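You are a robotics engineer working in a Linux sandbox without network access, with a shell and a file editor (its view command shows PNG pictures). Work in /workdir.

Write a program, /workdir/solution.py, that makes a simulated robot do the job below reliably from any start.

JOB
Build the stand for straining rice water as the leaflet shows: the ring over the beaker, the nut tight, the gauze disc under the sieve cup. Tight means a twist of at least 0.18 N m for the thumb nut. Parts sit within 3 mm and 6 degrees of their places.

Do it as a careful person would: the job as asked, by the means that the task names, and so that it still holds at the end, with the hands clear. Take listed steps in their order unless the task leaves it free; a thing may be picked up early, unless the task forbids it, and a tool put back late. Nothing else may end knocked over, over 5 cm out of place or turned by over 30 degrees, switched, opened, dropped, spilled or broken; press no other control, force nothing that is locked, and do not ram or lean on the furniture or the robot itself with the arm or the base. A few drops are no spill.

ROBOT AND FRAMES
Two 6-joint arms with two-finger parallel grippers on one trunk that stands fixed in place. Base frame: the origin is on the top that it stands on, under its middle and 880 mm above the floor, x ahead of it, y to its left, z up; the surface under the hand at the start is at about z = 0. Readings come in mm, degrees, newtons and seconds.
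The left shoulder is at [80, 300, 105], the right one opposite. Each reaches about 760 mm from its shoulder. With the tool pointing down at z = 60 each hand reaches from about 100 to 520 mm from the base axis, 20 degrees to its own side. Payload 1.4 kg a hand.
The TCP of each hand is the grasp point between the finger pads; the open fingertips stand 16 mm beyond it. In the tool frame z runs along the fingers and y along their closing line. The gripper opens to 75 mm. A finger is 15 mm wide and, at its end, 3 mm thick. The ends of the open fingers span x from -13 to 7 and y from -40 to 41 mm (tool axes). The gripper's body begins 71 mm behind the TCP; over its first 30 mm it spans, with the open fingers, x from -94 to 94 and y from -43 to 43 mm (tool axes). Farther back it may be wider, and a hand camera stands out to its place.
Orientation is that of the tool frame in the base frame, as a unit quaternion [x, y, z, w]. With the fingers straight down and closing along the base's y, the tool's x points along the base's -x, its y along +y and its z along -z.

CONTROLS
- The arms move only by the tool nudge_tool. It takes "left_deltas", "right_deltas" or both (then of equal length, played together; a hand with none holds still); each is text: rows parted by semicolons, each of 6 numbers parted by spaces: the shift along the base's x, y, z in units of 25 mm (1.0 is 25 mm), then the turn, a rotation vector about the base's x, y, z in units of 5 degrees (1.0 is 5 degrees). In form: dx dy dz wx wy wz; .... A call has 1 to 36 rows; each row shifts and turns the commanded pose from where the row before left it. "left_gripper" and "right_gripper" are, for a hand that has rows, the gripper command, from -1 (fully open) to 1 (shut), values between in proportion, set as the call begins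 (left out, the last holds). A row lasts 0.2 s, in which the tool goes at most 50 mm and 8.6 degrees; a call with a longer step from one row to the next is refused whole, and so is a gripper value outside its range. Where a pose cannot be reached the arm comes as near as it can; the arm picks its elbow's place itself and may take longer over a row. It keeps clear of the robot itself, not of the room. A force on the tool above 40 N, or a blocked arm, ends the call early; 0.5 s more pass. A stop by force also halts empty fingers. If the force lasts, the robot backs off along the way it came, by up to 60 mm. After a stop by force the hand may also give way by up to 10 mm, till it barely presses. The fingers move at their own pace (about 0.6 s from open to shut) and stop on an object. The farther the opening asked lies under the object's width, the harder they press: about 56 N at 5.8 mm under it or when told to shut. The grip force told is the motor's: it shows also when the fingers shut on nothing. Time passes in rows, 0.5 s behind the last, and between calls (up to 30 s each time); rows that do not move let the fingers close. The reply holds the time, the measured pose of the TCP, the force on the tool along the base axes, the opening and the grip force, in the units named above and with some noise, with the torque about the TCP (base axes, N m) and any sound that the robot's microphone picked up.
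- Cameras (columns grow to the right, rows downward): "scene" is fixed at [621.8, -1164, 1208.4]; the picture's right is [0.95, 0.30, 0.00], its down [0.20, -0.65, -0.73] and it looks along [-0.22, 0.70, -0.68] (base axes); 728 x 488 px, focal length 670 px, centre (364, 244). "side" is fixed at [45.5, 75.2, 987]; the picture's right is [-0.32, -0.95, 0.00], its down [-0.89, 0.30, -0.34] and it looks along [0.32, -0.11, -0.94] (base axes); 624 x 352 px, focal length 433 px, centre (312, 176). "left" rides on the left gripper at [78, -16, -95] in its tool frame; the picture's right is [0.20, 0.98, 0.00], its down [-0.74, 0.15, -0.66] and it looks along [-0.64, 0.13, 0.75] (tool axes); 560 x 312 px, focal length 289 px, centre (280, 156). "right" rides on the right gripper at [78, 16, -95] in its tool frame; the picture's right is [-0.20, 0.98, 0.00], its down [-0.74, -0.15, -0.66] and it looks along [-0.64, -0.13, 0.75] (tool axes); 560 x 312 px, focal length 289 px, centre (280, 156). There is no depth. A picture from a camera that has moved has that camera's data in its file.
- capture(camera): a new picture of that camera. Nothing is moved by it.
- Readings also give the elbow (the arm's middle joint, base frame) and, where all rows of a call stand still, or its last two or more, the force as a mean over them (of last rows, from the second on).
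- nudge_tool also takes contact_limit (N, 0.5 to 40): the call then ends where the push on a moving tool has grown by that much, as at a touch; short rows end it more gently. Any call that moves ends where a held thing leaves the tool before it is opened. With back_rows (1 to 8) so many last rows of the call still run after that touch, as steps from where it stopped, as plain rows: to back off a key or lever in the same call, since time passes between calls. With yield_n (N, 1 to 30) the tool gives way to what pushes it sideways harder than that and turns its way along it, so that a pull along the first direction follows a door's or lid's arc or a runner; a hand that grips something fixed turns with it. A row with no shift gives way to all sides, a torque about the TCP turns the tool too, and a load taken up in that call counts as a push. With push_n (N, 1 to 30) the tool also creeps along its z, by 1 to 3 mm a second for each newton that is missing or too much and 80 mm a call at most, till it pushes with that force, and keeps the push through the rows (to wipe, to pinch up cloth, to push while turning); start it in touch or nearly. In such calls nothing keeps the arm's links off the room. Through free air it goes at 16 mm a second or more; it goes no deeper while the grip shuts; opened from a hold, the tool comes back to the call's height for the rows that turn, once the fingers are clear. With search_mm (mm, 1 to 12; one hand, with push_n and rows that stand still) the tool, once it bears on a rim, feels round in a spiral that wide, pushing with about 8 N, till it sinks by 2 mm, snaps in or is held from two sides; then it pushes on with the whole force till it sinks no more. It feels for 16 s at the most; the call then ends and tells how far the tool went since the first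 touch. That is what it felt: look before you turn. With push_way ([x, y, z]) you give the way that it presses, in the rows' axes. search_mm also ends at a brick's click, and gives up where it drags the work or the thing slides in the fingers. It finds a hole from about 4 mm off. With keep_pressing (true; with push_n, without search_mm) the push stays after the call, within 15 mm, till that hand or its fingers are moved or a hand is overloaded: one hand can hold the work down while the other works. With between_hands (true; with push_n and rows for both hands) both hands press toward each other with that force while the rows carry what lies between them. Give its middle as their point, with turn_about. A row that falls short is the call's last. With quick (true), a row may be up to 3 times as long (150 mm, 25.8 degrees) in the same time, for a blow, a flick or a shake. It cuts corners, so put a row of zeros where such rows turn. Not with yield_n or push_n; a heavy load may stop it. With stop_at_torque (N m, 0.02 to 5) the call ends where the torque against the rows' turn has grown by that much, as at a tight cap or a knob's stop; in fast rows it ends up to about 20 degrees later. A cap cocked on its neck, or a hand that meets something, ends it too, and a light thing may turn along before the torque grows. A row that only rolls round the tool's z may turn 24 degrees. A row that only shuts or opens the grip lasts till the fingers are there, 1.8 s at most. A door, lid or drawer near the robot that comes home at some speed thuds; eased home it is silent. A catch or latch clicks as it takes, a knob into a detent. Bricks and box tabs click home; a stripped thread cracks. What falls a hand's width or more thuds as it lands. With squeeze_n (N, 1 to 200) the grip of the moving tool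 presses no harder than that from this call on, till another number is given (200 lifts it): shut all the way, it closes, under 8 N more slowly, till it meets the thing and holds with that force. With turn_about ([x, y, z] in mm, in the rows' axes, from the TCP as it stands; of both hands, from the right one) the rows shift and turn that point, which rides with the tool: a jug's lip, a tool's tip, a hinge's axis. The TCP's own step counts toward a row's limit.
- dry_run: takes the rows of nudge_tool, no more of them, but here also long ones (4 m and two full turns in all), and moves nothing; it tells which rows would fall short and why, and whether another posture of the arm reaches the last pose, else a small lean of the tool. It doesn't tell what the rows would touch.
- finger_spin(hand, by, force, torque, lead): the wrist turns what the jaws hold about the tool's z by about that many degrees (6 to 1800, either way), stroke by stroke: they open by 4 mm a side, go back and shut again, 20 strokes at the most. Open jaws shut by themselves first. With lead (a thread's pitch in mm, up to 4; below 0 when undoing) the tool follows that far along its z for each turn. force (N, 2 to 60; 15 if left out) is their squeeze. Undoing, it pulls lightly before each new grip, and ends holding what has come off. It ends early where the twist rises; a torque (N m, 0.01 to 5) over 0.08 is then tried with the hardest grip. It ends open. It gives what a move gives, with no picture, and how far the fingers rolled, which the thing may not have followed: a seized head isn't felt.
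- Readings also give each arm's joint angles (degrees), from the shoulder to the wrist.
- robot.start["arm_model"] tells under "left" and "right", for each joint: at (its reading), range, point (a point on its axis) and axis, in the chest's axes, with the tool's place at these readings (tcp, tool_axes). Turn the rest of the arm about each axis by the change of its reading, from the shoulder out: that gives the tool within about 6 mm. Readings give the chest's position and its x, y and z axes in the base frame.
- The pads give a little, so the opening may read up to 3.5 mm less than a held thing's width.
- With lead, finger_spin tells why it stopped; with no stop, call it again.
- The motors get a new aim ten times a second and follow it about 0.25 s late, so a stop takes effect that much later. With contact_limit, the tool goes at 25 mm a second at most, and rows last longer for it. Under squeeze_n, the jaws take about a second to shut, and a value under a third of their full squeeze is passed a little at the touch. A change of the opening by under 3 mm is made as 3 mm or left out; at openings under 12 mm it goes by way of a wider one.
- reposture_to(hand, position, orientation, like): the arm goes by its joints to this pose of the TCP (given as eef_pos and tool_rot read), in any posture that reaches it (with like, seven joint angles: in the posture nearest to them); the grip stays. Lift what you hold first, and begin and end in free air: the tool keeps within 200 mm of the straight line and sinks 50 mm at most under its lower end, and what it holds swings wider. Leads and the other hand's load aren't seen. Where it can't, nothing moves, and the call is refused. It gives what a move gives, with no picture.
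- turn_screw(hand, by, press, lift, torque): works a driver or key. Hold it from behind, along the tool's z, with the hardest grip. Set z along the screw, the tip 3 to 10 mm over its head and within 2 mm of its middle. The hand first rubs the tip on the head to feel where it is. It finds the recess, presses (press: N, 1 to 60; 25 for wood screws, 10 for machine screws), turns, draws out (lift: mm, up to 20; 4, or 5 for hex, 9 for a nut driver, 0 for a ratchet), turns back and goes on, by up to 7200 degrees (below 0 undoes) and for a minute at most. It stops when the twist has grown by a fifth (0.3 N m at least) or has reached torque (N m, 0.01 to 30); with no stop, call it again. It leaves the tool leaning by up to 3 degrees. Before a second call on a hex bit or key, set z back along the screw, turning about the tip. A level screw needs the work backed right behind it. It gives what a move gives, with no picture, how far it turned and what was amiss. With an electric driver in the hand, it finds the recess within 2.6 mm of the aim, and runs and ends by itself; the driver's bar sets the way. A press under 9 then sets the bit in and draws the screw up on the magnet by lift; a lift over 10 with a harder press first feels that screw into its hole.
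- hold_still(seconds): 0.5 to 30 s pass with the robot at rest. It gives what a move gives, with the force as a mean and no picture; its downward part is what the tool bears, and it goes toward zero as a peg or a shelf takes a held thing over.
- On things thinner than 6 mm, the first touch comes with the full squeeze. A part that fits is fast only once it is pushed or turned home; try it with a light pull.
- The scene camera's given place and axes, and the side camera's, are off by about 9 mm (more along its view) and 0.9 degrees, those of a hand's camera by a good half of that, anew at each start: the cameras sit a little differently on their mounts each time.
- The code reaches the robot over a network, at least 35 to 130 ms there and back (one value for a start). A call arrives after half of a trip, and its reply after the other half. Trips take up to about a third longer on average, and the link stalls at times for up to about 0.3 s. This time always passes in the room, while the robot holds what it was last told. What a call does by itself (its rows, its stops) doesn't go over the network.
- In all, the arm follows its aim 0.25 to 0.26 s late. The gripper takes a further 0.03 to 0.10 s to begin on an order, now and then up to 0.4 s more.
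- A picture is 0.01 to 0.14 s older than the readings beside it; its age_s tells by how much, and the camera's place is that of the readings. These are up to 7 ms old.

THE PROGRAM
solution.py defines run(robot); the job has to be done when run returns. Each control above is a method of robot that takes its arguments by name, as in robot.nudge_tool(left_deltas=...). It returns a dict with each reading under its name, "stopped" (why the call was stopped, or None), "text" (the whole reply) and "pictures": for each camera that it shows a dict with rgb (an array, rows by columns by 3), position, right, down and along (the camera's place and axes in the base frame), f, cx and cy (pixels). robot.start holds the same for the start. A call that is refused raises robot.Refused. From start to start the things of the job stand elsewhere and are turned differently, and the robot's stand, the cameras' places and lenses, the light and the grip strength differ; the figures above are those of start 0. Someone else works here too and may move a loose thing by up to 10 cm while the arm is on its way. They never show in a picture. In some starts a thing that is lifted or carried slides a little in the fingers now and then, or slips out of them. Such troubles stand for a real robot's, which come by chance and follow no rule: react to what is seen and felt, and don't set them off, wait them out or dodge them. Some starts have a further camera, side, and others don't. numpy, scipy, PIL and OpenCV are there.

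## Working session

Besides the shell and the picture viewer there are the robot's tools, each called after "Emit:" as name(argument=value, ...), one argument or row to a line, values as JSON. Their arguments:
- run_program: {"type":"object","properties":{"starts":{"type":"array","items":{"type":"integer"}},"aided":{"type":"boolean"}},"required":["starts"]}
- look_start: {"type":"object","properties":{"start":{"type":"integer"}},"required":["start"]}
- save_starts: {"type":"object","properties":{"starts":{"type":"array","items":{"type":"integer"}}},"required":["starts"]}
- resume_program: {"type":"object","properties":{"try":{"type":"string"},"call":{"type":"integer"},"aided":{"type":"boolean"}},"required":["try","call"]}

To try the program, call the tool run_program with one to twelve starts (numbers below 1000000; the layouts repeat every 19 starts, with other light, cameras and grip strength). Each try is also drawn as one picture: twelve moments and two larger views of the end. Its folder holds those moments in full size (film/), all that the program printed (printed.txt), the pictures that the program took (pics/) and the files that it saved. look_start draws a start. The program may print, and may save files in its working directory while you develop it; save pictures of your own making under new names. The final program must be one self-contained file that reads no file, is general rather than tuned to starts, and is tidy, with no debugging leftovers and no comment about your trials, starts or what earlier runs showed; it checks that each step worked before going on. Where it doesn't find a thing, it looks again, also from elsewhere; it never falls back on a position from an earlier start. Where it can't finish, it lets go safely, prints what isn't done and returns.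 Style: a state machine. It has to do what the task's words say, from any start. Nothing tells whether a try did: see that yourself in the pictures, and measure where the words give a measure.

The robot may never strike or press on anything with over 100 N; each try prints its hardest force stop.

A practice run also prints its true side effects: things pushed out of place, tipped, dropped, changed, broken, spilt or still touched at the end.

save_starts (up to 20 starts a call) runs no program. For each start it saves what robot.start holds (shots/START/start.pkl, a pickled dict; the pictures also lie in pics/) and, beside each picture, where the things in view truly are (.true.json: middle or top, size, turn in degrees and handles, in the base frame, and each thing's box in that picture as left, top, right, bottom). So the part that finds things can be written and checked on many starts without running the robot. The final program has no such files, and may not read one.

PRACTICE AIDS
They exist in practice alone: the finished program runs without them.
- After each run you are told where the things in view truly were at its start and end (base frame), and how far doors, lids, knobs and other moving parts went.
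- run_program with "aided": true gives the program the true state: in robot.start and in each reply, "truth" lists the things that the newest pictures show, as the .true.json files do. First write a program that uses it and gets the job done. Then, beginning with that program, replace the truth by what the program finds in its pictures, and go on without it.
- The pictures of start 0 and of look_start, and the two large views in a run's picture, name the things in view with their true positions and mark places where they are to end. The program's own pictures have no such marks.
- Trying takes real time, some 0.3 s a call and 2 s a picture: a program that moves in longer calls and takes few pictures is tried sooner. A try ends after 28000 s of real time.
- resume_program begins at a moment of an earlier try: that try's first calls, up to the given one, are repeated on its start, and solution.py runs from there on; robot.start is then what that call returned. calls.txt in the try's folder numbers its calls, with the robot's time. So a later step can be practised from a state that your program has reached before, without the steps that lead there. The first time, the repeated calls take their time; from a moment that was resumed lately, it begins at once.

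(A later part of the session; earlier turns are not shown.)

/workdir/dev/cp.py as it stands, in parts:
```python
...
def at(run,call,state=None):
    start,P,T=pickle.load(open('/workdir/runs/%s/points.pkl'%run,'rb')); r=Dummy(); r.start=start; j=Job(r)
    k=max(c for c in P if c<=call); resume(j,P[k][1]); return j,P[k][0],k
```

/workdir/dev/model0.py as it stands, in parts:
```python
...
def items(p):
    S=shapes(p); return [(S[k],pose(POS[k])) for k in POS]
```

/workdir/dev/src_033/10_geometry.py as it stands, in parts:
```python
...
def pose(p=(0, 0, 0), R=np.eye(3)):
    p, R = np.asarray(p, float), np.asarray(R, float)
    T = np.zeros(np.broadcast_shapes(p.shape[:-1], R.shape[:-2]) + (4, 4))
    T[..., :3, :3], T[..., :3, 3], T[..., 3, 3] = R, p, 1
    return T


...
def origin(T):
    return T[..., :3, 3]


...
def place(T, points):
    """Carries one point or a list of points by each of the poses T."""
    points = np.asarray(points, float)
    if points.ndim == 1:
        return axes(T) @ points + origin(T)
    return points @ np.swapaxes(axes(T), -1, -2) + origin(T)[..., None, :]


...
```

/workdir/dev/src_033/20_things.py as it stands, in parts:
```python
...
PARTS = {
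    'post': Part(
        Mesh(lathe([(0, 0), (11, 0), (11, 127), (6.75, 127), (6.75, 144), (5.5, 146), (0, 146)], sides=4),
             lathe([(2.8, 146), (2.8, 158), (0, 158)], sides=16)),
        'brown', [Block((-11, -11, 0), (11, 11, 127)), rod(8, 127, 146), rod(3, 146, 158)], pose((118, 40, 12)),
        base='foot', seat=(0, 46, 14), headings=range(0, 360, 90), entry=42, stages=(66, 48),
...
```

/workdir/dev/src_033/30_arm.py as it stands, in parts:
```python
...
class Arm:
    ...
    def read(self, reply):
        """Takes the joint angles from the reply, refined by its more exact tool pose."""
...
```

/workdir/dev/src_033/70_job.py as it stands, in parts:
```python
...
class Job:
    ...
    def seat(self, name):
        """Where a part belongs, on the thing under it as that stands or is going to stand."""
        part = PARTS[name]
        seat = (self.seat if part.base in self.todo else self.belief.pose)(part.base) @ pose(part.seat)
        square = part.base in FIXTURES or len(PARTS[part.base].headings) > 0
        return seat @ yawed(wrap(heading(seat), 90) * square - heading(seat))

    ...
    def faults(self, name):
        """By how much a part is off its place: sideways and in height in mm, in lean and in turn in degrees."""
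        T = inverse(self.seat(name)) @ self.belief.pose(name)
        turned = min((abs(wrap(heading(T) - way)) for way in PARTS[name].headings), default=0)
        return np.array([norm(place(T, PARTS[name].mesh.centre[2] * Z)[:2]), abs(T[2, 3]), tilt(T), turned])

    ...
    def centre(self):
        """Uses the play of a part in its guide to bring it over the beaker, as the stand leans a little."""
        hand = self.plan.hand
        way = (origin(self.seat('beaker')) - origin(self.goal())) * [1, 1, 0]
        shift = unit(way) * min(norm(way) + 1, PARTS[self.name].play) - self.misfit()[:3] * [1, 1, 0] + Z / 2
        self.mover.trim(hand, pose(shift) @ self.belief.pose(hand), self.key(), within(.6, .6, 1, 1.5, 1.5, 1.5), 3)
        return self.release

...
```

```bash
cd /workdir; ./L 033_start74 660 900 175 | grep -v 'route\|jaws\|line ' | grep -v '== \(approach\|grasp\|lift\|carry\|release\|check\)' | cut -c1-165 | head -100
```

```text
660 look lr disc True at [20 -30.2 164.6 1.8 -1.4 0.3] TRUE [20 -31 174] t1 y-90.0 err [-0.2 0.5 -0.4] t2 | fix=0.42 fix=0.45 disc=0.49(1.6)
660 DONE disc [1.1 0.1 2 0] TRUE [20 -31 174] t1 y-90.0 err [-0.2 0.5 -0.4] t2
660 == advance ['disc'] t=1170.0
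664 == choose ['disc'] t=1182.7
664 plan left pitch 30 bearing -59 > -120 STOP [-80 130 12 0 0 -60]
667 look l cup True at [8.7 -152.4 11.9 -0.2 0 0.4] TRUE [30 -152 29] t0 y0.0 err [0.9 -0.1 -0.1] t0 | fix=0.58 cup=0.55(1.7)
670 look l cup True at [8.5 -152 12.1 -0.2 -0.1 0.5] TRUE [30 -152 29] t0 y0.0 err [0.6 0.2 0.1] t0 | fix=0.55 cup=0.50(1.5)
670 search cup True [8.4 -151.9 12.2 -0.1 -0.1 0.5] TRUE [30 -152 29] t0 y0.0 err [0.5 0.3 0.3] t0 | cup=0.48(1.5) cup=0.48(1.5) cup=0.48(1.5) cup=0.47(1.4) cup=0.47
673 trim True 0 [-0.4 1.2 0.6 -0.1 0.2 -0.1]
674 look l cup True at [8.5 -152 12.2 -0.1 0 0.2] TRUE [30 -152 29] t0 y0.0 err [0.6 0.1 0.2] t0 | fix=0.57 cup=0.50(1.5)
676 trim True 0 [-0.8 0.8 -1.1 0.1 0.2 0.2]
678 == recover ['cup'] t=1215.4
682 == seek ['cup'] t=1221.2
687 look r None None | fix=0.42
692 look l None None | fix=0.33 fix=0.33
692 search cup True [8.8 -152.7 12.4 -0.1 0.1 2.4] TRUE [31 -152 29] t0 y3.0 err [0 0.2 0.3] t0 | cup=0.22(0.7) cup=0.21(0.6) cup=0.25(0.8) cup=0.25(0.7) cup=0.20(0.
697 look r None None | fix=0.40
702 look l None None | fix=0.35 fix=0.35
702 search cup True [8.8 -152.6 12.1 0 0.1 2.4] TRUE [31 -152 29] t0 y3.0 err [0 0.3 0.1] t0 | cup=0.24(0.7) cup=0.24(0.7) cup=0.24(0.7) cup=0.25(0.8) cup=0.20(0.6) 
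702 == choose ['cup'] t=1296.9
702 plan right pitch 0 bearing 47 > -45 STOP [-80 130 12 0 0 -90]
707 look r cup True at [8.9 -152.7 12 0 0 2.5] TRUE [31 -152 29] t0 y3.0 err [0.1 0.3 0] t0 | fix=0.40 fix=0.40 cup=0.46(1.4)
707 search cup True [9 -152.6 12 0 0 2.6] TRUE [31 -152 29] t0 y3.0 err [0.1 0.4 0] t0 | cup=0.08(0.2) cup=0.08(0.2) cup=0.12(0.4) cup=0.46(1.4) cup=0.47(1.4) cup=0.
711 trim True 0 [-0.1 0.5 2.5 0.2 -0.2 0.4]
712 look r cup True at [9 -152.6 11.9 0 0.1 2.3] TRUE [31 -152 29] t0 y3.0 err [0.1 0.3 -0.1] t0 | fix=0.37 fix=0.37 cup=0.49(1.5)
713 trim True 0 [-0.5 0.1 -0.1 0.2 0.1 0.3]
717 look r cup True misfit [93.4 -278.5 25.4 0.5 -0.3 92] slip [-4.9 -0.7 -0.8 -0.6 0.1 0.6] TRUE [36 -150 54] t1 y-5.0 err [-0.5 2.1 0.3] t1 | fix=0.32 fix=0.32 cup
717 plan right pitch 1 bearing 48 > -44 STOP [-80 130 12 0 0 -90]
720 == set_down ['cup'] t=1393.0
721 look r cup True misfit [-3.4 -3.5 26.8 -0.9 0.8 0] slip [-0.1 -0.1 0.3 0.2 0.1 0.3] TRUE [-86 105 56] t1 y-97.0 err [2.8 -0.4 0.2] t1 | fix=0.44 cup=0.48(1.5)
723 trim True 0 [-1.7 0 2.4 0.1 0.1 0.4]
728 dip/press ((13.379957849322551), 1) [-3.6 -1.7 -0.4 -0.9 0.8 0.5]
734 look r cup True at [-83.2 129.1 11.5 -0.3 0.2 -97.4] TRUE [-86 108 29] t0 y-97.0 err [0.1 -0.9 -0.5] t0 | fix=0.35 fix=0.35 cup=0.39(1.2) cup=0.44(1.3) cup=0.39 
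734 == choose ['cup'] t=1407.5
734 plan right pitch 35 bearing 53 > 60 
737 look r cup True at [-83 129.9 12.1 0 0.2 -97.2] TRUE [-86 108 29] t0 y-97.0 err [0.2 -0.1 0.1] t0 | fix=0.46 cup=0.46(1.4)
737 search cup True [-82.8 130 12.1 0.3 0.1 -97] TRUE [-86 108 29] t0 y-97.0 err [0.5 0 0] t0 | cup=0.48(1.5) cup=0.47(1.4) cup=0.48(1.4) cup=0.46(1.4) cup=0.47(1.4)
745 trim True 4 [-1.1 0.6 1.4 0.1 0.2 0.3]
746 look r cup True at [-83 130.1 12.1 0.3 0 -97.1] TRUE [-86 108 29] t0 y-97.0 err [0.2 0.1 0.1] t0 | fix=0.45 cup=0.47(1.4)
747 trim True 0 [0.4 0.7 1.2 -0.2 -0.2 0.1]
751 look r cup True misfit [-101.2 161.4 -151.1 -1.3 -1 -5.1] slip [-0.1 0.4 1.3 -0.9 0 -1.7] TRUE [-84 108 52] t0 y-94.0 err [0 1.1 -0.1] t1 | fix=0.48 cup=0.45(1.4
751 plan right pitch 35 bearing 53 > 58 
753 == align ['cup'] t=1444.4
754 look r cup True misfit [3.7 0.5 33.4 2.6 -1.6 2] slip [-1.1 0 2.5 -1.4 -3.1 -1.9] TRUE [21 -54 236] t4 y-88.0 err [2 1 -1.3] t4 | fix=0.47 cup=0.38(1.2) cup=0.51
757 trim True 1 [0.6 0.4 -2.4 -0.9 0.2 1.1]
758 look r cup True misfit [-0.2 -1 14.9 -0.8 0.2 1] slip [-1.1 -0.1 2.6 -1.4 -3.1 -1.9] TRUE [18 -54 219] t0 y-89.0 err [1.3 0.6 -1.4] t0 | fix=0.45 cup=0.49(1.5)
758 == insert ['cup'] t=1449.0
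762 dip/press ((6.85527855148365), 4) [1 0.6 4 -1.7 1.4 1.2]
765 dip/press (4,) [1 0.3 -0.8 0.1 -0.2 0.1]
766 look r cup True misfit [0.7 1.1 -0.6 -0.2 -0.4 0.2] slip [-1.1 -0.1 2.5 -1.4 -3.1 -2] TRUE [18 -53 203] t1 y-90.0 err [1.9 1 -1.2] t1 | fix=0.49 cup=0.55(1.7)
766 == centre ['cup'] t=1457.3
769 trim True 3 [0.4 -0.3 -0.1 0.5 0 -0.3]
774 look r cup True at [20.6 -27.9 185 0.9 0.5 -89.5] TRUE [19 -52 203] t1 y-90.0 err [1.7 1.7 -1.3] t1 | fix=0.46 cup=0.46(1.4) cup=0.47 cup=0.46
774 == recover ['cup'] t=1466.1
774 == choose ['cup'] t=1466.1
774 plan left pitch 40 bearing -44 > -45 
779 look l cup True at [20 -28.8 185.6 0.5 0.5 -89.6] TRUE [19 -52 203] t1 y-90.0 err [1.2 0.9 -0.7] t1 | fix=0.54 cup=0.59(1.8)
779 search cup True [20.1 -28.8 185.5 0.4 0.5 -89.8] TRUE [19 -52 203] t1 y-90.0 err [1.1 0.9 -0.7] t1 | cup=0.58(1.8) cup=0.29(0.9)
786 trim True 3 [-0.5 1.2 -1.6 0.5 0.1 0]
787 look l cup True at [20.1 -28.9 185.7 0.5 0.5 -89.8] TRUE [19 -52 203] t1 y-90.0 err [1.2 0.8 -0.6] t1 | fix=0.46 cup=0.54(1.6)
789 trim True 1 [0.2 -1 1.8 0.1 -0.6 0.2]
792 look l cup True misfit [1.9 -0.6 33.5 0.5 0.8 -1.3] slip [1.2 -0.9 1.7 1.4 0.5 0.8] TRUE [19 -52 237] t1 y-91.0 err [0.5 -0.6 -0.9] t1 | fix=0.45 cup=0.50(1.5)
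792 plan left pitch 40 bearing -45 > -43 
794 == align ['cup'] t=1502.7
795 look l cup True misfit [-0.9 0.6 30.5 0.8 0.8 -0.2] slip [0 0 0.1 0.1 -0.1 0] TRUE [17 -51 234] t1 y-90.0 err [0 0.1 -0.8] t1 | fix=0.44 cup=0.51(1.6)
799 trim True 3 [-0.2 0.3 1.2 0 -0.1 0.3]
800 look l cup True misfit [-1.2 1.7 18.8 -0.1 -0.2 0.2] slip [0.1 -0.1 0.1 0.2 -0.1 0.1] TRUE [17 -49 222] t1 y-90.0 err [-0.2 -0.3 0] t1 | fix=0.38 fix=0.37 cup=0.
800 == insert ['cup'] t=1507.8
803 dip/press ((10.819046518422823), 4) [0.1 0.1 5.7 1.3 0.9 0]
806 dip/press (4,) [-1.1 -1 -0.3 0.1 0.1 -0.1]
807 look l cup True misfit [0.6 -0.4 -0.1 0.2 0.3 0] slip [0 -0.1 -0.1 0.2 -0.1 0.2] TRUE [18 -51 203] t1 y-90.0 err [-0.7 -0.6 -0.1] t1 | fix=0.46 cup=0.59(1.8)
807 == centre ['cup'] t=1515.0
810 trim True 3 [-0.5 -0.1 0.1 0.6 -0.6 -0.7]
815 look l cup True at [19.5 -28.2 185.9 0.4 0.5 -90.8] TRUE [19 -51 203] t1 y-90.0 err [0.2 0.5 -0.3] t1 | fix=0.56 cup=0.59(1.8)
815 == recover ['cup'] t=1524.0
815 == choose ['cup'] t=1524.0
815 plan right pitch 60 bearing 44 > 45 
820 look r cup None at [19.5 -28.2 185.9 0.4 0.5 -90.8] TRUE [19 -51 203] t1 y-90.0 err [0.2 0.6 -0.3] t1 | fix=0.62
823 look r cup True at [19.7 -28 185.9 0.6 0.4 -90.8] TRUE [19 -51 203] t1 y-90.0 err [0.4 0.7 -0.3] t1 | fix=0.49 cup=0.54(1.7) cup=0.54 cup=0.43
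823 search cup True [20.4 -27.6 185.8 0.8 0.4 -89.3] TRUE [19 -51 203] t1 y-90.0 err [1.6 1 -0.5] t1 | cup=0.55(1.7) cup=0.26(0.8) cup=0.55 cup=0.46
826 trim True 0 [-0.2 -0.6 2.7 0.2 -0.2 -0.1]
827 look r cup True at [19.9 -28.3 185.9 0.6 0.5 -90.1] TRUE [19 -51 203] t1 y-90.0 err [0.8 0.4 -0.4] t1 | fix=0.42 cup=0.56(1.7) cup=0.57 cup=0.51
830 trim True 1 [0.7 0.7 0 0.1 0.1 0.4]
833 look r cup True misfit [0.9 -0.7 34 0.1 -1.8 -1.4] slip [0.5 0.4 -2.9 2.2 -1.6 -0.8] TRUE [15 -53 237] t2 y-94.0 err [2.3 1.3 -0.4] t2 | fix=0.43 cup=0.44(1.3) c
833 plan right pitch 58 bearing 45 > 46 
835 == align ['cup'] t=1559.5
836 look r cup True misfit [0.9 -2.1 32.7 0.1 -0.3 -0.6] slip [0 0.1 -0.1 0.2 -0.4 0.1] TRUE [16 -54 236] t0 y-93.0 err [2.2 0.8 -0.5] t1 | fix=0.40 fix=0.41 cup=0.4
838 trim True 1 [-0.3 -0.3 1 0 0 0.1]
839 look r cup True misfit [-1.6 -0.4 18.6 0 -0.3 -0.1] slip [0 0.2 -0.2 0.4 -0.5 0.3] TRUE [14 -53 221] t0 y-92.0 err [2.3 0.9 0.1] t1 | fix=0.39 fix=0.39 cup=0.44(
839 == insert ['cup'] t=1563.0
842 dip/press ((10.568174446337053), 4) [0.3 1.5 7.2 -1 0.9 0.1]
845 dip/press (4,) [0.6 0.5 0.4 0.1 -0.4 0.2]
846 look r cup True misfit [0.1 0.1 0.5 0.2 -0.7 0] slip [0 0.2 -0.2 0.4 -0.6 0.2] TRUE [17 -53 203] t1 y-92.0 err [1.6 1.4 0.2] t1 | fix=0.45 cup=0.57(1.7) cup=0.56
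846 == centre ['cup'] t=1570.6
849 trim True 3 [0.5 0.1 -0.3 0.6 -0.2 -0.3]
854 look r cup True at [21.8 -27.6 186 0.8 0.8 -90.4] TRUE [19 -51 203] t1 y-92.0 err [2.6 1 -0.4] t1 | fix=0.49 cup=0.55(1.7) cup=0.56 cup=0.52
854 == recover ['cup'] t=1579.4
854 == choose ['cup'] t=1579.4
854 plan left pitch 40 bearing -15 > -15 
859 look l cup True at [21.3 -27.8 185.9 0.6 0.4 -92.5] TRUE [19 -51 203] t1 y-92.0 err [1.3 0.9 -0.3] t1 | fix=0.48 cup=0.50(1.5)
```

```bash
cd /workdir; n=$(grep -n "== carry \['lid" runs/032_start62/log.txt | tail -1 | cut -d: -f2 | awk '{print $1}'); ./L 032_start62 $n 9999 190 | grep -v 'route\|jaws\|line '; for r in runs/03[23]_*; do echo -n "$(basename $r) "; awk '/== align/{a=$4} /look/ && a{print a,$3; a=""}' $r/log.txt | tr -d "[]'" | tr '\n' ' '; echo; done
```

```text
713 look l lid True misfit [-156.7 -121.3 -177.5 -1.3 -0.5 -1.5] slip [-1.6 0.4 -0.2 -0.4 -0.4 0.1] TRUE [-137 -149 50] t0 y-90.0 err [0 -0.5 0.8] t1 | fix=0.31 fix=0.32 lid=0.33(1.0) lid=0.
713 == carry ['lid'] t=1436.0
713 plan left pitch 40 bearing -46 > -44 
715 == align ['lid'] t=1446.9
716 look l lid True misfit [1 -1.3 28.1 -2.5 -1.8 -0.5] slip [-1.3 -0.1 0.7 0.4 -3.2 0.1] TRUE [20 -29 256] t2 y-89.0 err [0.3 -0.3 0.3] t3 | fix=0.31 fix=0.33 lid=0.32(1.0) lid=0.37(1.1) li
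719 trim True 1 [0 0.3 0 0.2 0.4 0.5]
720 look l lid True misfit [-1.6 0.9 12.1 0.3 0.3 0.4] slip [-1.3 -0.2 0.8 0.5 -3.3 0.2] TRUE [18 -28 240] t2 y-88.0 err [0.4 0.4 0.4] t1 | fix=0.48 lid=0.37(1.1) lid=0.38(1.1) lid=0.37(1.1)
720 == insert ['lid'] t=1451.4
722 dip/press ((9.106575472803797), 4) [0.3 -1.4 1.4 1.2 1.4 0.2]
724 dip/press (4,) [-0.1 -1.1 0.5 1 1.4 0.2]
725 look l lid True misfit [0.3 -0.7 0.4 0.4 0.6 0.1] slip [-1.4 -0.1 0.9 0.4 -4.4 0.3] TRUE [20 -30 229] t1 y-88.0 err [0.1 0.3 -0.4] t1 | fix=0.62 lid=0.48(1.5)
725 == centre ['lid'] t=1456.3
729 trim True 4 [0 -0.4 -0.5 0.6 -0.3 0.3]
729 == release ['lid'] t=1461.1
733 == check ['lid'] t=1466.3
734 look l lid True at [18.4 -29.7 212.9 0.7 -0.2 1.2] TRUE [17 -32 229] t1 y-88.0 err [1.4 2.1 -0.6] t1 | fix=0.60 lid=0.61(1.9)
734 DONE lid [1.5 0.4 0.2 0] TRUE [17 -32 229] t1 y-88.0 err [1.4 2.1 -0.6] t1
734 == advance ['lid'] t=1466.3
736 == review ['lid'] t=1473.7
739 look r None None | fix=0.45
744 look l None None | fix=0.44
744 == withdraw ['lid'] t=1493.1
746 == report ['lid'] t=1498.9
032_start55 post rl beaker lr ring rl nut lr cone rl disc lr cup lr lid l 
032_start59 post lr beaker lr ring lr nut lr cone rl disc lr cup lr lid l 
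032_start60 post rl beaker lr ring rl nut rl cone rl disc lr cup l lid l 
032_start61 post rl beaker rl ring rl nut rl cone rl disc lr cup r lid l 
032_start62 post rl beaker lr ring rl nut rl cone rl disc rl cup rl lid l 
032_start63 post rl beaker lr ring rl nut lr cone rl disc lr cup lr lid rl 
032_start64 post lr beaker lr ring lr 
032_start65 post rl beaker lr ring rl 
032_start66 post rl beaker lr ring lr nut rl cone rl disc lr cup lr lid l 
032_start67 post rl beaker lr ring lr nut rl cone rl disc lr cup lr lid rl 
033_start64 post lr beaker lr ring rl nut lr cone rl disc lr cup lr lid l 
033_start65 post rl beaker lr ring rl nut rl cone rl disc lr cup lr lid rl 
033_start68 post rl beaker lr 
033_start69 post rl beaker lr ring rl nut rl cone rl disc lr cup rl lid rl 
033_start70 post lr beaker lr ring rl nut lr cone l disc lr cup r cup l cup r lid l 
033_start71 post rl beaker lr ring rl nut rl cone rl disc lr cup rl lid l 
033_start72 post rl beaker lr beaker lr ring rl nut lr cone rl disc lr cup rl lid rl 
033_start73 post rl beaker lr ring rl nut lr cone rl disc rl cup lr lid rl 
033_start74 post rl beaker lr ring rl nut lr cone rl disc lr cup r cup l cup r cup rl lid rl 
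033_start75 post lr beaker lr ring lr nut rl cone rl disc lr cup lr lid rl 
```

```bash
cd /workdir; export OMP_NUM_THREADS=1 OPENBLAS_NUM_THREADS=1; cat dev/cp.py; cat dev/hook.py | head -130
```

```text
"""job at a checkpoint of a run"""
exec(open('/workdir/dev/show.py').read().split("if __name__")[0])
np.set_printoptions(precision=1,suppress=True,linewidth=200)
_h=open('/workdir/dev/hook.py').read(); exec(_h[_h.index('def resume('):_h.index('def state_hook')])
class Dummy:
    Refused=RuntimeError
def at(run,call,state=None):
    start,P,T=pickle.load(open('/workdir/runs/%s/points.pkl'%run,'rb')); r=Dummy(); r.start=start; j=Job(r)
    k=max(c for c in P if c<=call); resume(j,P[k][1]); return j,P[k][0],k


# ======================= development hook (not part of the final program)
import pickle, time, traceback, copy
np.set_printoptions(precision=1, suppress=True, linewidth=220)
LOG = open('log.txt', 'w')
TRUTH, SNAPS, JOB, RATES = {}, [], [], []
TNAME = {'post': 'square post', 'cone': 'filter cone', 'lid': 'sieve lid', 'nut': 'thumb nut', 'disc': 'gauze disc', 'ring': 'ring arm', 'cup': 'sieve cup', 'beaker': 'measuring beaker', 'foot': 'stand foot'}
class Recorder:
    def __init__(self, robot):
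        self.robot, self.start, self.Refused, self.calls, self.shots = robot, robot.start, robot.Refused, [], 0
        self.calls.append(('start', {}, robot.start)); self.truth(robot.start)
    def truth(self, r):
        t = r.get('truth')
        if t:
            for x in (t['things'] if isinstance(t, dict) else t): TRUTH[x['name']] = dict(x, call=len(self.calls))
    def __getattr__(self, name):
        def call(**kw):
            try: r = getattr(self.robot, name)(**kw)
            except self.Refused as e:
                self.calls.append((name, kw, str(e))); say('REFUSED', name, str(e)[:200]); raise
            slim = dict(r); slim['pictures'] = {k: {a: b for a, b in v.items() if a != 'rgb'} for k, v in (r.get('pictures') or {}).items()}
            self.shots += len(slim['pictures']); self.truth(r)
            self.calls.append((name, kw, slim))
            if r.get('stopped'): say('STOPPED', r['stopped'])
            for line in r.get('text', '').splitlines():
                if 'sound' in line or 'heard' in line: say('SOUND', line)
            return r
        return call
def say(*a):
    print('%3d' % (len(JOB[0].robot.calls) - 1), *a, file=LOG); LOG.flush()
def wrap_method(cls, name, after, before=None):
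    if not hasattr(cls, name): return
    old = getattr(cls, name)
    def new(self, *a, **k):
        if before: before(self, *a, **k)
        n = len(JOB[0].robot.calls); out = old(self, *a, **k); after(self, out, len(JOB[0].robot.calls) - n, *a, **k); return out
    new.__name__ = name; setattr(cls, name, new)
def p6(T): return np.r_[origin(T), rotvec(axes(T))]
POINTS = {}
def checkpoint(j):
    skip = ('robot', 'arms', 'belief', 'eyes', 'planner', 'mover', 'views', 'chain', 'plan', 'random')
    d = {k: {a: b for a, b in vars(o).items() if a not in skip} for k, o in dict(job=j, belief=j.belief, eyes=j.eyes, **j.arms).items()}
    d['belief']['covariance'] = d['belief']['covariance'].astype(np.float32)
    if j.plan: d['plan'] = dict(vars(j.plan), grip=next((n, i) for n in PARTS for i, g in enumerate(PARTS[n].grips) if g is j.plan.grip))
    return pickle.dumps(d)
def resume(j, data):
    d = pickle.loads(data); d['belief']['covariance'] = d['belief']['covariance'].astype(float)
    for k, o in dict(job=j, belief=j.belief, eyes=j.eyes, **j.arms).items(): vars(o).update(d[k])
    if 'plan' in d: n, i = d['plan']['grip']; j.plan = Plan(**dict(d['plan'], grip=PARTS[n].grips[i]))
    for h in HANDS: j.eyes.views[h] = View(j.robot.start['pictures'][h])
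def state_hook(name):
    old = getattr(Job, name)
    def new(self):
        POINTS[len(self.robot.calls) - 1] = (name, checkpoint(self))
        say('==', name, [self.name], 't=%s' % next((c[2]['t'] for c in self.robot.calls[::-1] if isinstance(c[2], dict) and 't' in c[2]), 0)); return old(self)
    new.__name__ = name; setattr(Job, name, new)
for _n in 'centre survey choose seek approach grasp lift carry align insert release check recover screw stroke tighten finish set_down review give_up advance withdraw abandon report'.split():
    if hasattr(Job, _n): state_hook(_n)
def versus(name):
    t, b = TRUTH.get(TNAME.get(name)), TRUTH.get('strainer parts board'); j = JOB[0]
    if not t or not b or name not in j.belief or t['call'] < len(j.robot.calls) - 3: return ''
    T = j.belief.pose(name); c = np.array(t['centre']) - np.array(b['centre']) * [1, 1, 0]
    return 'TRUE %s t%s y%s err %s t%.0f' % (c, t['tilt'], t['yaw'], place(T, THINGS[name].mesh.centre) - c, tilt(T))
def snap(self, hands, focus=None, *a, **k):
    j = JOB[0]; b = self.belief
    SNAPS.append(dict(call=len(j.robot.calls), shot=j.robot.shots, hands=list(hands), focus=focus, args=(a, k), saved=b.save(), holders=dict(b.holders), seen_at=dict(b.seen_at),
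                      arms={h: {k: copy.copy(v) for k, v in vars(a).items() if k != 'chain'} for h, a in self.arms.items()},
                      eyes={k: copy.copy(v) for k, v in vars(self).items() if k not in ('robot', 'arms', 'belief', 'views')}))
def after_look(self, out, n, hands, focus=None, *a, **k):
    j = JOB[0]; s = ''; SNAPS[-1]['after'] = self.belief.save(); SNAPS[-1]['truth'] = copy.deepcopy(TRUTH)
    if focus and focus in self.belief:
        if focus in self.belief.holders and j.plan and j.todo and focus == j.name:
            s = 'misfit %s slip %s' % (j.misfit(), gap(inverse(j.plan.hold), self.belief.values[focus]))
        else: s = 'at %s' % p6(self.belief.pose(focus))
    say('look', ''.join(h[0] for h in hands), focus, out, s, versus(focus), '|', ' '.join(RATES)); RATES.clear()
wrap_method(Eyes, 'look', after_look, snap)
def after_fit(self, out, n, hands, names, *a, **k): RATES.append('%s=%.2f' % (names[0][:4] if len(names) == 1 else 'fix', out))
wrap_method(Eyes, 'fit', after_fit)
def after_rate(self, out, n, hands, name, *a, **k): RATES[-1] += '(%.1f)' % out
wrap_method(Eyes, 'rate', after_rate)
def after_search(self, out, n, hands, name, *a, **k):
    say('search', name, out, p6(self.belief.pose(name)) if name in self.belief else '', versus(name), '|', ' '.join(RATES[-6:])); RATES.clear()
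wrap_method(Eyes, 'search', after_search)
def after_trim(self, out, n, hand, goal, key, tol, *a, **k):
    T = self.belief.pose(hand); say('trim', out, n, np.r_[place(T, key) - place(goal, key), gap(goal, T)[3:]])
wrap_method(Mover, 'trim', after_trim)
def after_line(self, out, n, hand, goal, *a, **k): say('line', hand[0], 'off', gap(goal, self.belief.pose(hand)), 'F', self.arms[hand].wrench[:3], 'w', self.arms[hand].width)
wrap_method(Mover, 'line', after_line)
def after_swing(self, out, n, hand, centre, angle, *a, **k):
    arm = self.arms[hand]
    with np.printoptions(precision=2): say('swing %.0f to %.1f' % (angle, bearing(self.belief.pose(hand))), 'tcp', place(self.belief.pose(hand), (0, 0, 11)) - centre, 'F', arm.wrench[:3].round(1), 'T', arm.wrench[3:], 'lag', arm.command - arm.reading, 'w', arm.width)
wrap_method(Mover, 'swing', after_swing)
def after_push(self, out, n, hand, *a, **k):
    j = JOB[0]; say('dip/press', a[1:], j.misfit() if j.name in self.belief else '')
wrap_method(Mover, 'dip', after_push); wrap_method(Mover, 'press', after_push)
def after_jaws(self, out, n, hand, *a, **k): say('jaws', hand[0], a, self.arms[hand].width)
wrap_method(Mover, 'jaws', after_jaws)
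def after_plan(self, p, n, name, seat, *a, **k):
    g = seat @ yawed(p.spin) if p.stop is None else p.stop
    say('plan', p.hand, 'pitch %.0f bearing %.0f > %.0f' % (tilt(p.hold @ pose(R=np.diag([-1, 1, -1.]))), bearing(self.belief.pose(name) @ p.hold), bearing(g @ p.hold)), '' if p.stop is None else 'STOP %s' % p6(p.stop))
wrap_method(Planner, 'plan', after_plan)
def after_route(self, out, n, hand, goal, *a, **k): say('route', hand[0], len(out), 'to', origin(self.tools(hand, goal)).round(), goal.round())
wrap_method(Planner, 'route', after_route)
def run(robot):
    rec = Recorder(robot); t0 = time.process_time(); state = None
    if 'RESUME' in globals():
        import base64, zlib
        rec.start, (state, data), TRUTH0 = pickle.loads(zlib.decompress(base64.b85decode(RESUME))); rec.calls[0] = ('start', {}, rec.start); TRUTH.update(TRUTH0)
    job = Job(rec); JOB[:] = [job]
    try:
        if state: resume(job, data); job.mover.read(robot.start) if 't' in robot.start else None
        if 'setup' in globals(): setup(job)
        job.run(getattr(job, globals().get('STATE', state)) if state else job.survey)
    except Exception:
        print(traceback.format_exc()[-1200:])
    finally:
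        print('calls', len(rec.calls), 'pictures', rec.shots, 'cpu %.0f' % (time.process_time() - t0))
        pickle.dump((rec.calls, SNAPS), open('calls.pkl', 'wb')); pickle.dump((rec.start, POINTS, TRUTH), open('points.pkl', 'wb')); LOG.close()

_adv = Job.advance
def advance(self):
    say('DONE', self.name, self.faults(self.name), versus(self.name)); return _adv(self)
Job.advance = advance
```

```bash
cd /workdir; export OMP_NUM_THREADS=1 OPENBLAS_NUM_THREADS=1; cat > dev/endb.py <<'E'
"""endb.py RUN...: believed and true offsets of the top parts from over the beaker, at the end"""
exec(open('/workdir/dev/cp.py').read())
for d in sorted(sum((glob.glob('/workdir/runs/%s*'%a) for a in sys.argv[1:]),[])):
    run=os.path.basename(d); j,s,k=at(run,9999)
    if j.todo: continue
    T=pickle.load(open(d+'/points.pkl','rb'))[2]; b=np.array(T['strainer parts board']['centre'])*[1,1,0]; out=[]
    for n,t in (('cone','filter cone'),('lid','sieve lid')):
        c=place(j.belief.pose(n),PARTS[n].mesh.centre[2]*Z)
        out.append('%s belief %s true %s'%(n,(c-origin(j.seat('beaker')))[:2],(np.array(T[t]['centre'])-b-(20,-28,0))[:2]))
    print(run,*out,[round(j.faults(n)[0],1) for n in PARTS])
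E
python3 dev/endb.py 032 033 | sed 's/np.float64//g'
```

```text
032_start55 cone belief [-1.1 -1. ] true [-1. -1.] lid belief [ 0.1 -0.8] true [ 0. -1.] [(0.8), (0.6), (0.3), (0.6), (0.5), (0.7), (1.0), (0.9)]
032_start59 cone belief [-0.7 -1.4] true [-1. -1.] lid belief [ 1.  -0.8] true [ 1. -1.] [(1.3), (1.1), (0.3), (0.7), (0.1), (0.5), (1.0), (1.2)]
032_start60 cone belief [-0.6 -0.8] true [ 0. -1.] lid belief [ 0.7 -1.1] true [ 0. -1.] [(1.2), (0.6), (0.6), (1.0), (0.8), (0.5), (0.4), (0.9)]
032_start61 cone belief [-0.4 -0.7] true [ 0. -1.] lid belief [-0.2 -0.4] true [-1.  0.] [(1.3), (1.0), (0.6), (1.0), (0.7), (0.6), (0.8), (1.2)]
032_start62 cone belief [-2.  -1.2] true [-1. -2.] lid belief [-3.4 -3.3] true [-3. -4.] [(1.6), (0.8), (0.9), (1.3), (1.5), (2.0), (0.6), (1.9)]
032_start63 cone belief [-0.9 -1.1] true [-1. -1.] lid belief [ 0.1 -0.7] true [ 0. -1.] [(1.1), (0.7), (0.3), (0.5), (0.3), (0.8), (0.4), (0.9)]
032_start66 cone belief [-0.6 -1.6] true [-1. -1.] lid belief [ 0.2 -2.1] true [ 0. -2.] [(1.3), (0.6), (0.7), (1.1), (0.9), (1.2), (0.9), (0.3)]
032_start67 cone belief [-1.6 -1.2] true [-1. -1.] lid belief [-0.7 -0.1] true [-1.  0.] [(1.2), (1.1), (0.3), (0.5), (0.6), (0.2), (0.9), (1.1)]
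033_start64 cone belief [-0.1 -1.6] true [ 0. -1.] lid belief [ 0.5 -0.3] true [0. 0.] [(1.1), (0.7), (0.3), (0.5), (0.6), (0.8), (0.7), (1.5)]
033_start65 cone belief [-0.6 -0.6] true [-1. -1.] lid belief [-1.1 -0.3] true [-1. -1.] [(1.0), (0.8), (0.3), (0.3), (0.7), (1.1), (0.6), (0.9)]
033_start69 cone belief [-0.5 -0.8] true [0. 0.] lid belief [-0.8  0.6] true [0. 1.] [(1.1), (0.8), (0.4), (0.6), (0.5), (0.1), (1.2), (1.2)]
033_start70 cone belief [ 0.2 -1.1] true [0. 0.] lid belief [-0.  -1.5] true [ 0. -1.] [(1.4), (0.6), (0.7), (1.0), (0.1), (1.0), (0.8), (0.7)]
033_start71 cone belief [ 0.4 -0.4] true [0. 0.] lid belief [ 0.7 -1.7] true [ 0. -2.] [(1.1), (0.6), (0.5), (0.7), (0.6), (0.1), (0.8), (1.1)]
033_start72 cone belief [-0.6 -0.8] true [-1.  0.] lid belief [-1.3 -0.4] true [-2.  0.] [(1.1), (0.9), (0.7), (0.9), (0.4), (0.6), (0.5), (0.9)]
033_start73 cone belief [-0.3 -0.4] true [0. 0.] lid belief [ 0.7 -0.3] true [1. 0.] [(1.0), (0.6), (0.4), (0.4), (0.6), (1.8), (0.8), (0.6)]
033_start74 cone belief [-0.1 -0.7] true [0. 0.] lid belief [ 1.7 -0.1] true [2. 0.] [(1.2), (0.6), (0.3), (0.5), (0.8), (1.2), (1.4), (0.6)]
033_start75 cone belief [-0.9 -1. ] true [-1. -1.] lid belief [-0.6 -0.8] true [-1. -1.] [(1.2), (0.9), (0.8), (1.0), (0.4), (0.9), (0.4), (1.0)]
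```

```bash
cd /workdir; export OMP_NUM_THREADS=1 OPENBLAS_NUM_THREADS=1; ./L 032_start62 720 734 190 | grep 'line\|jaws'; python3 - <<'E'
import pickle,numpy as np
exec(open('/workdir/dev/cp.py').read())
calls,_=pickle.load(open('runs/032_start62/calls.pkl','rb'))
for i in range(719,735):
    n,kw,r=calls[i]
    t=[x for x in (r.get('truth') or []) if x['name']=='sieve lid'] if isinstance(r.get('truth'),list) else []
    print(i,n,{k:v for k,v in kw.items() if 'delt' not in k and k not in('like','orientation','position')},r['left_eef_pos'],r['left_force'],r['left_gripper_width'],t and t[0]['centre'])
E
```

```text
730 jaws l (40,) 40.4
731 line l off [1.8 -0.6 1 -0.2 -0.4 0.2] F [-2.6 1.6 -3.2] w 40.4
733 jaws l (75,) 75.0
719 nudge_tool {} [401.2, 24.7, 252.1] [-1.5, 1.1, -2.3] 16.3 [403.0, 17.0, 240.0]Traceback (most recent call last):
  File "<stdin>", line 7, in <module>
KeyError: 'left_eef_pos'
```

```bash
cd /workdir; export OMP_NUM_THREADS=1 OPENBLAS_NUM_THREADS=1; python3 - <<'E'
import pickle,numpy as np
exec(open('/workdir/dev/cp.py').read())
calls,_=pickle.load(open('runs/032_start62/calls.pkl','rb'))
for i in range(719,735):
    n,kw,r=calls[i]
    t=[x for x in (r.get('truth') or []) if x['name']=='sieve lid'] if isinstance(r.get('truth'),list) else []
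    print(i,n,{k:v for k,v in kw.items() if 'delt' not in k and k not in('like','orientation','position')},r.get('left_eef_pos'),r.get('left_force'),r.get('left_gripper_width'),t and t[0]['centre'])
E
```

```text
719 nudge_tool {} [401.2, 24.7, 252.1] [-1.5, 1.1, -2.3] 16.3 [403.0, 17.0, 240.0]
720 capture {'camera': 'left'} None None None [403.0, 17.0, 240.0]
721 nudge_tool {} [402.0, 24.0, 248.9] [-0.3, 1.9, -0.4] 16.3 [404.0, 16.0, 237.0]
722 nudge_tool {} [403.9, 22.1, 241.3] [-2.0, 2.4, -1.1] 16.3 [406.0, 15.0, 229.0]
723 nudge_tool {} [403.2, 23.2, 240.7] [1.0, -0.4, 2.8] 16.3 [405.0, 15.0, 228.0]
724 nudge_tool {} [403.2, 22.6, 240.9] [0.2, -0.8, 1.8] 16.3 [405.0, 15.0, 229.0]
725 capture {'camera': 'left'} None None None [405.0, 15.0, 229.0]
726 reposture_to {'hand': 'left'} [403.2, 22.5, 240.9] [-1.4, 0.9, 0.1] 16.3 [405.0, 15.0, 229.0]
727 nudge_tool {} [403.3, 23.1, 240.8] [-1.0, 0.0, -0.3] 16.3 [406.0, 15.0, 229.0]
728 nudge_tool {} [403.5, 23.6, 240.8] [-0.3, 0.2, -0.8] 16.3 [406.0, 16.0, 229.0]
729 nudge_tool {} [403.5, 24.1, 240.8] [-0.6, 0.0, 0.3] 16.3 [406.0, 16.0, 229.0]
730 nudge_tool {'left_gripper': -0.06666666666666665} [403.6, 24.1, 240.9] [-1.0, 0.6, 0.4] 40.4 [402.0, 13.0, 228.0]
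731 nudge_tool {} [399.5, 32.5, 274.8] [-2.6, 1.6, -3.2] 40.4 [402.0, 13.0, 229.0]
732 nudge_tool {} [399.1, 32.8, 275.7] [-0.9, 0.5, -1.4] 40.4 [402.0, 13.0, 229.0]
733 nudge_tool {'left_gripper': -1.0} [399.1, 32.9, 275.7] [-0.7, -0.2, 0.8] 75.0 [402.0, 13.0, 229.0]
734 capture {'camera': 'left'} None None None [402.0, 13.0, 229.0]
```

```bash
cd /workdir; ./L 033_start74 674 682 150 | grep 'jaws\|line\|==' ; echo; ./L 033_start74 283 300 210 | grep -v route; echo; ./L 033_start74 510 526 210 | grep -v route; grep -h 'jaws . (0, 35)' runs/03[0-3]*/log.txt | awk '{print $NF}' | sort -n | tr '\n' ' '; echo;  grep -h 'jaws . (0, 25)' runs/03[0-3]*/log.txt | awk '{print $NF}' | sort -n | tr '\n' ' '
```

```text
676 line l off [-0.8 0.8 -1.1 0.1 0.2 0.2] F [1.3 -0.4 1.2] w 26.4
678 jaws l (0, 35) 7.9
678 == recover ['cup'] t=1215.4
679 jaws l (26,) 26.4
680 line l off [0.8 0.6 1.4 -0.4 -0.2 0.1] F [-0.3 -0.6 -0.9] w 26.4
682 jaws l (75,) 74.9
682 == seek ['cup'] t=1221.2

283 jaws r (48,) 47.9
285 swing 109 to 99.3 tcp [6.26 1.4 15.08] F [-4.5 -1.5 -2.2] T [-0.01 -0.04 -0.02] lag [-0.2 1.51 -1.35 2.46 -1.19 -1.61] w 47.9
286 look r nut True at [21.2 44.1 178.2 1 0.3 0.5] TRUE [20 45 187] t1 y-122.0 err [1.3 -1 -0.8] t1 | fix=0.40 nut=0.40(1.3)
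294 trim False 8 [-1.1 -1 6.7 0.1 0.5 0.6]
296 jaws r (0, 30) 0.0
296 == recover ['nut'] t=564.9
298 jaws r (48,) 48.5
299 line r off [-1.7 -0.8 8 2.6 -2.7 -0.4] F [2.9 1.4 1.4] w 48.5

510 jaws r (48,) 47.5
512 swing 119 to 105.1 tcp [6.36 3.66 11.97] F [-3.7 -1.9 -2] T [0.03 -0.06 -0.02] lag [-0.37 2.23 -2.55 3.11 -1.13 -1.71] w 47.5
513 look r nut True at [21.4 44.8 172.3 0 0.3 0.4] TRUE [21 45 181] t1 y122.0 err [0.4 -0.2 -0.7] t0 | fix=0.43 nut=0.40(1.3)
521 trim False 8 [9.6 6.1 14 2.1 -1.5 0.9]
523 jaws r (0, 30) 0.0
523 == recover ['nut'] t=963.4
525 jaws r (48,) 47.9
526 line r off [-13.5 -6.1 -2.9 1.2 -0.3 -1.9] F [2 1 0] w 47.9
3.1 3.1 3.2 3.2 3.2 3.2 3.2 3.2 3.2 3.3 3.3 3.3 3.3 3.3 3.3 3.3 3.3 3.3 3.4 3.4 3.4 3.4 3.4 3.4 3.4 3.4 3.4 3.5 3.5 3.5 3.5 3.5 3.5 3.5 3.5 3.5 3.5 3.5 3.6 3.6 3.6 3.6 3.6 3.6 3.6 3.6 3.6 3.7 3.7 3.8 3.8 3.8 3.8 3.9 4.0 4.1 5.0 7.9 
0.0 4.4 4.4 4.5 4.5 4.5 4.5 4.5 4.5 4.6 4.6 4.6 4.6 4.6 4.7 4.7 4.7 4.7 4.7 4.8 4.8 4.8 4.8 4.8 4.8 4.9 5.0 5.0 5.0 10.5 10.5 10.6 10.6 10.6 10.6 10.7 10.7 10.7 10.7 10.8 10.8 10.8 10.8 10.8 10.8 10.8 10.8 10.8 10.8 10.8 10.8 10.8 10.8 10.8 10.9 10.9 10.9 10.9 10.9 11.0 11.1 11.1 
```

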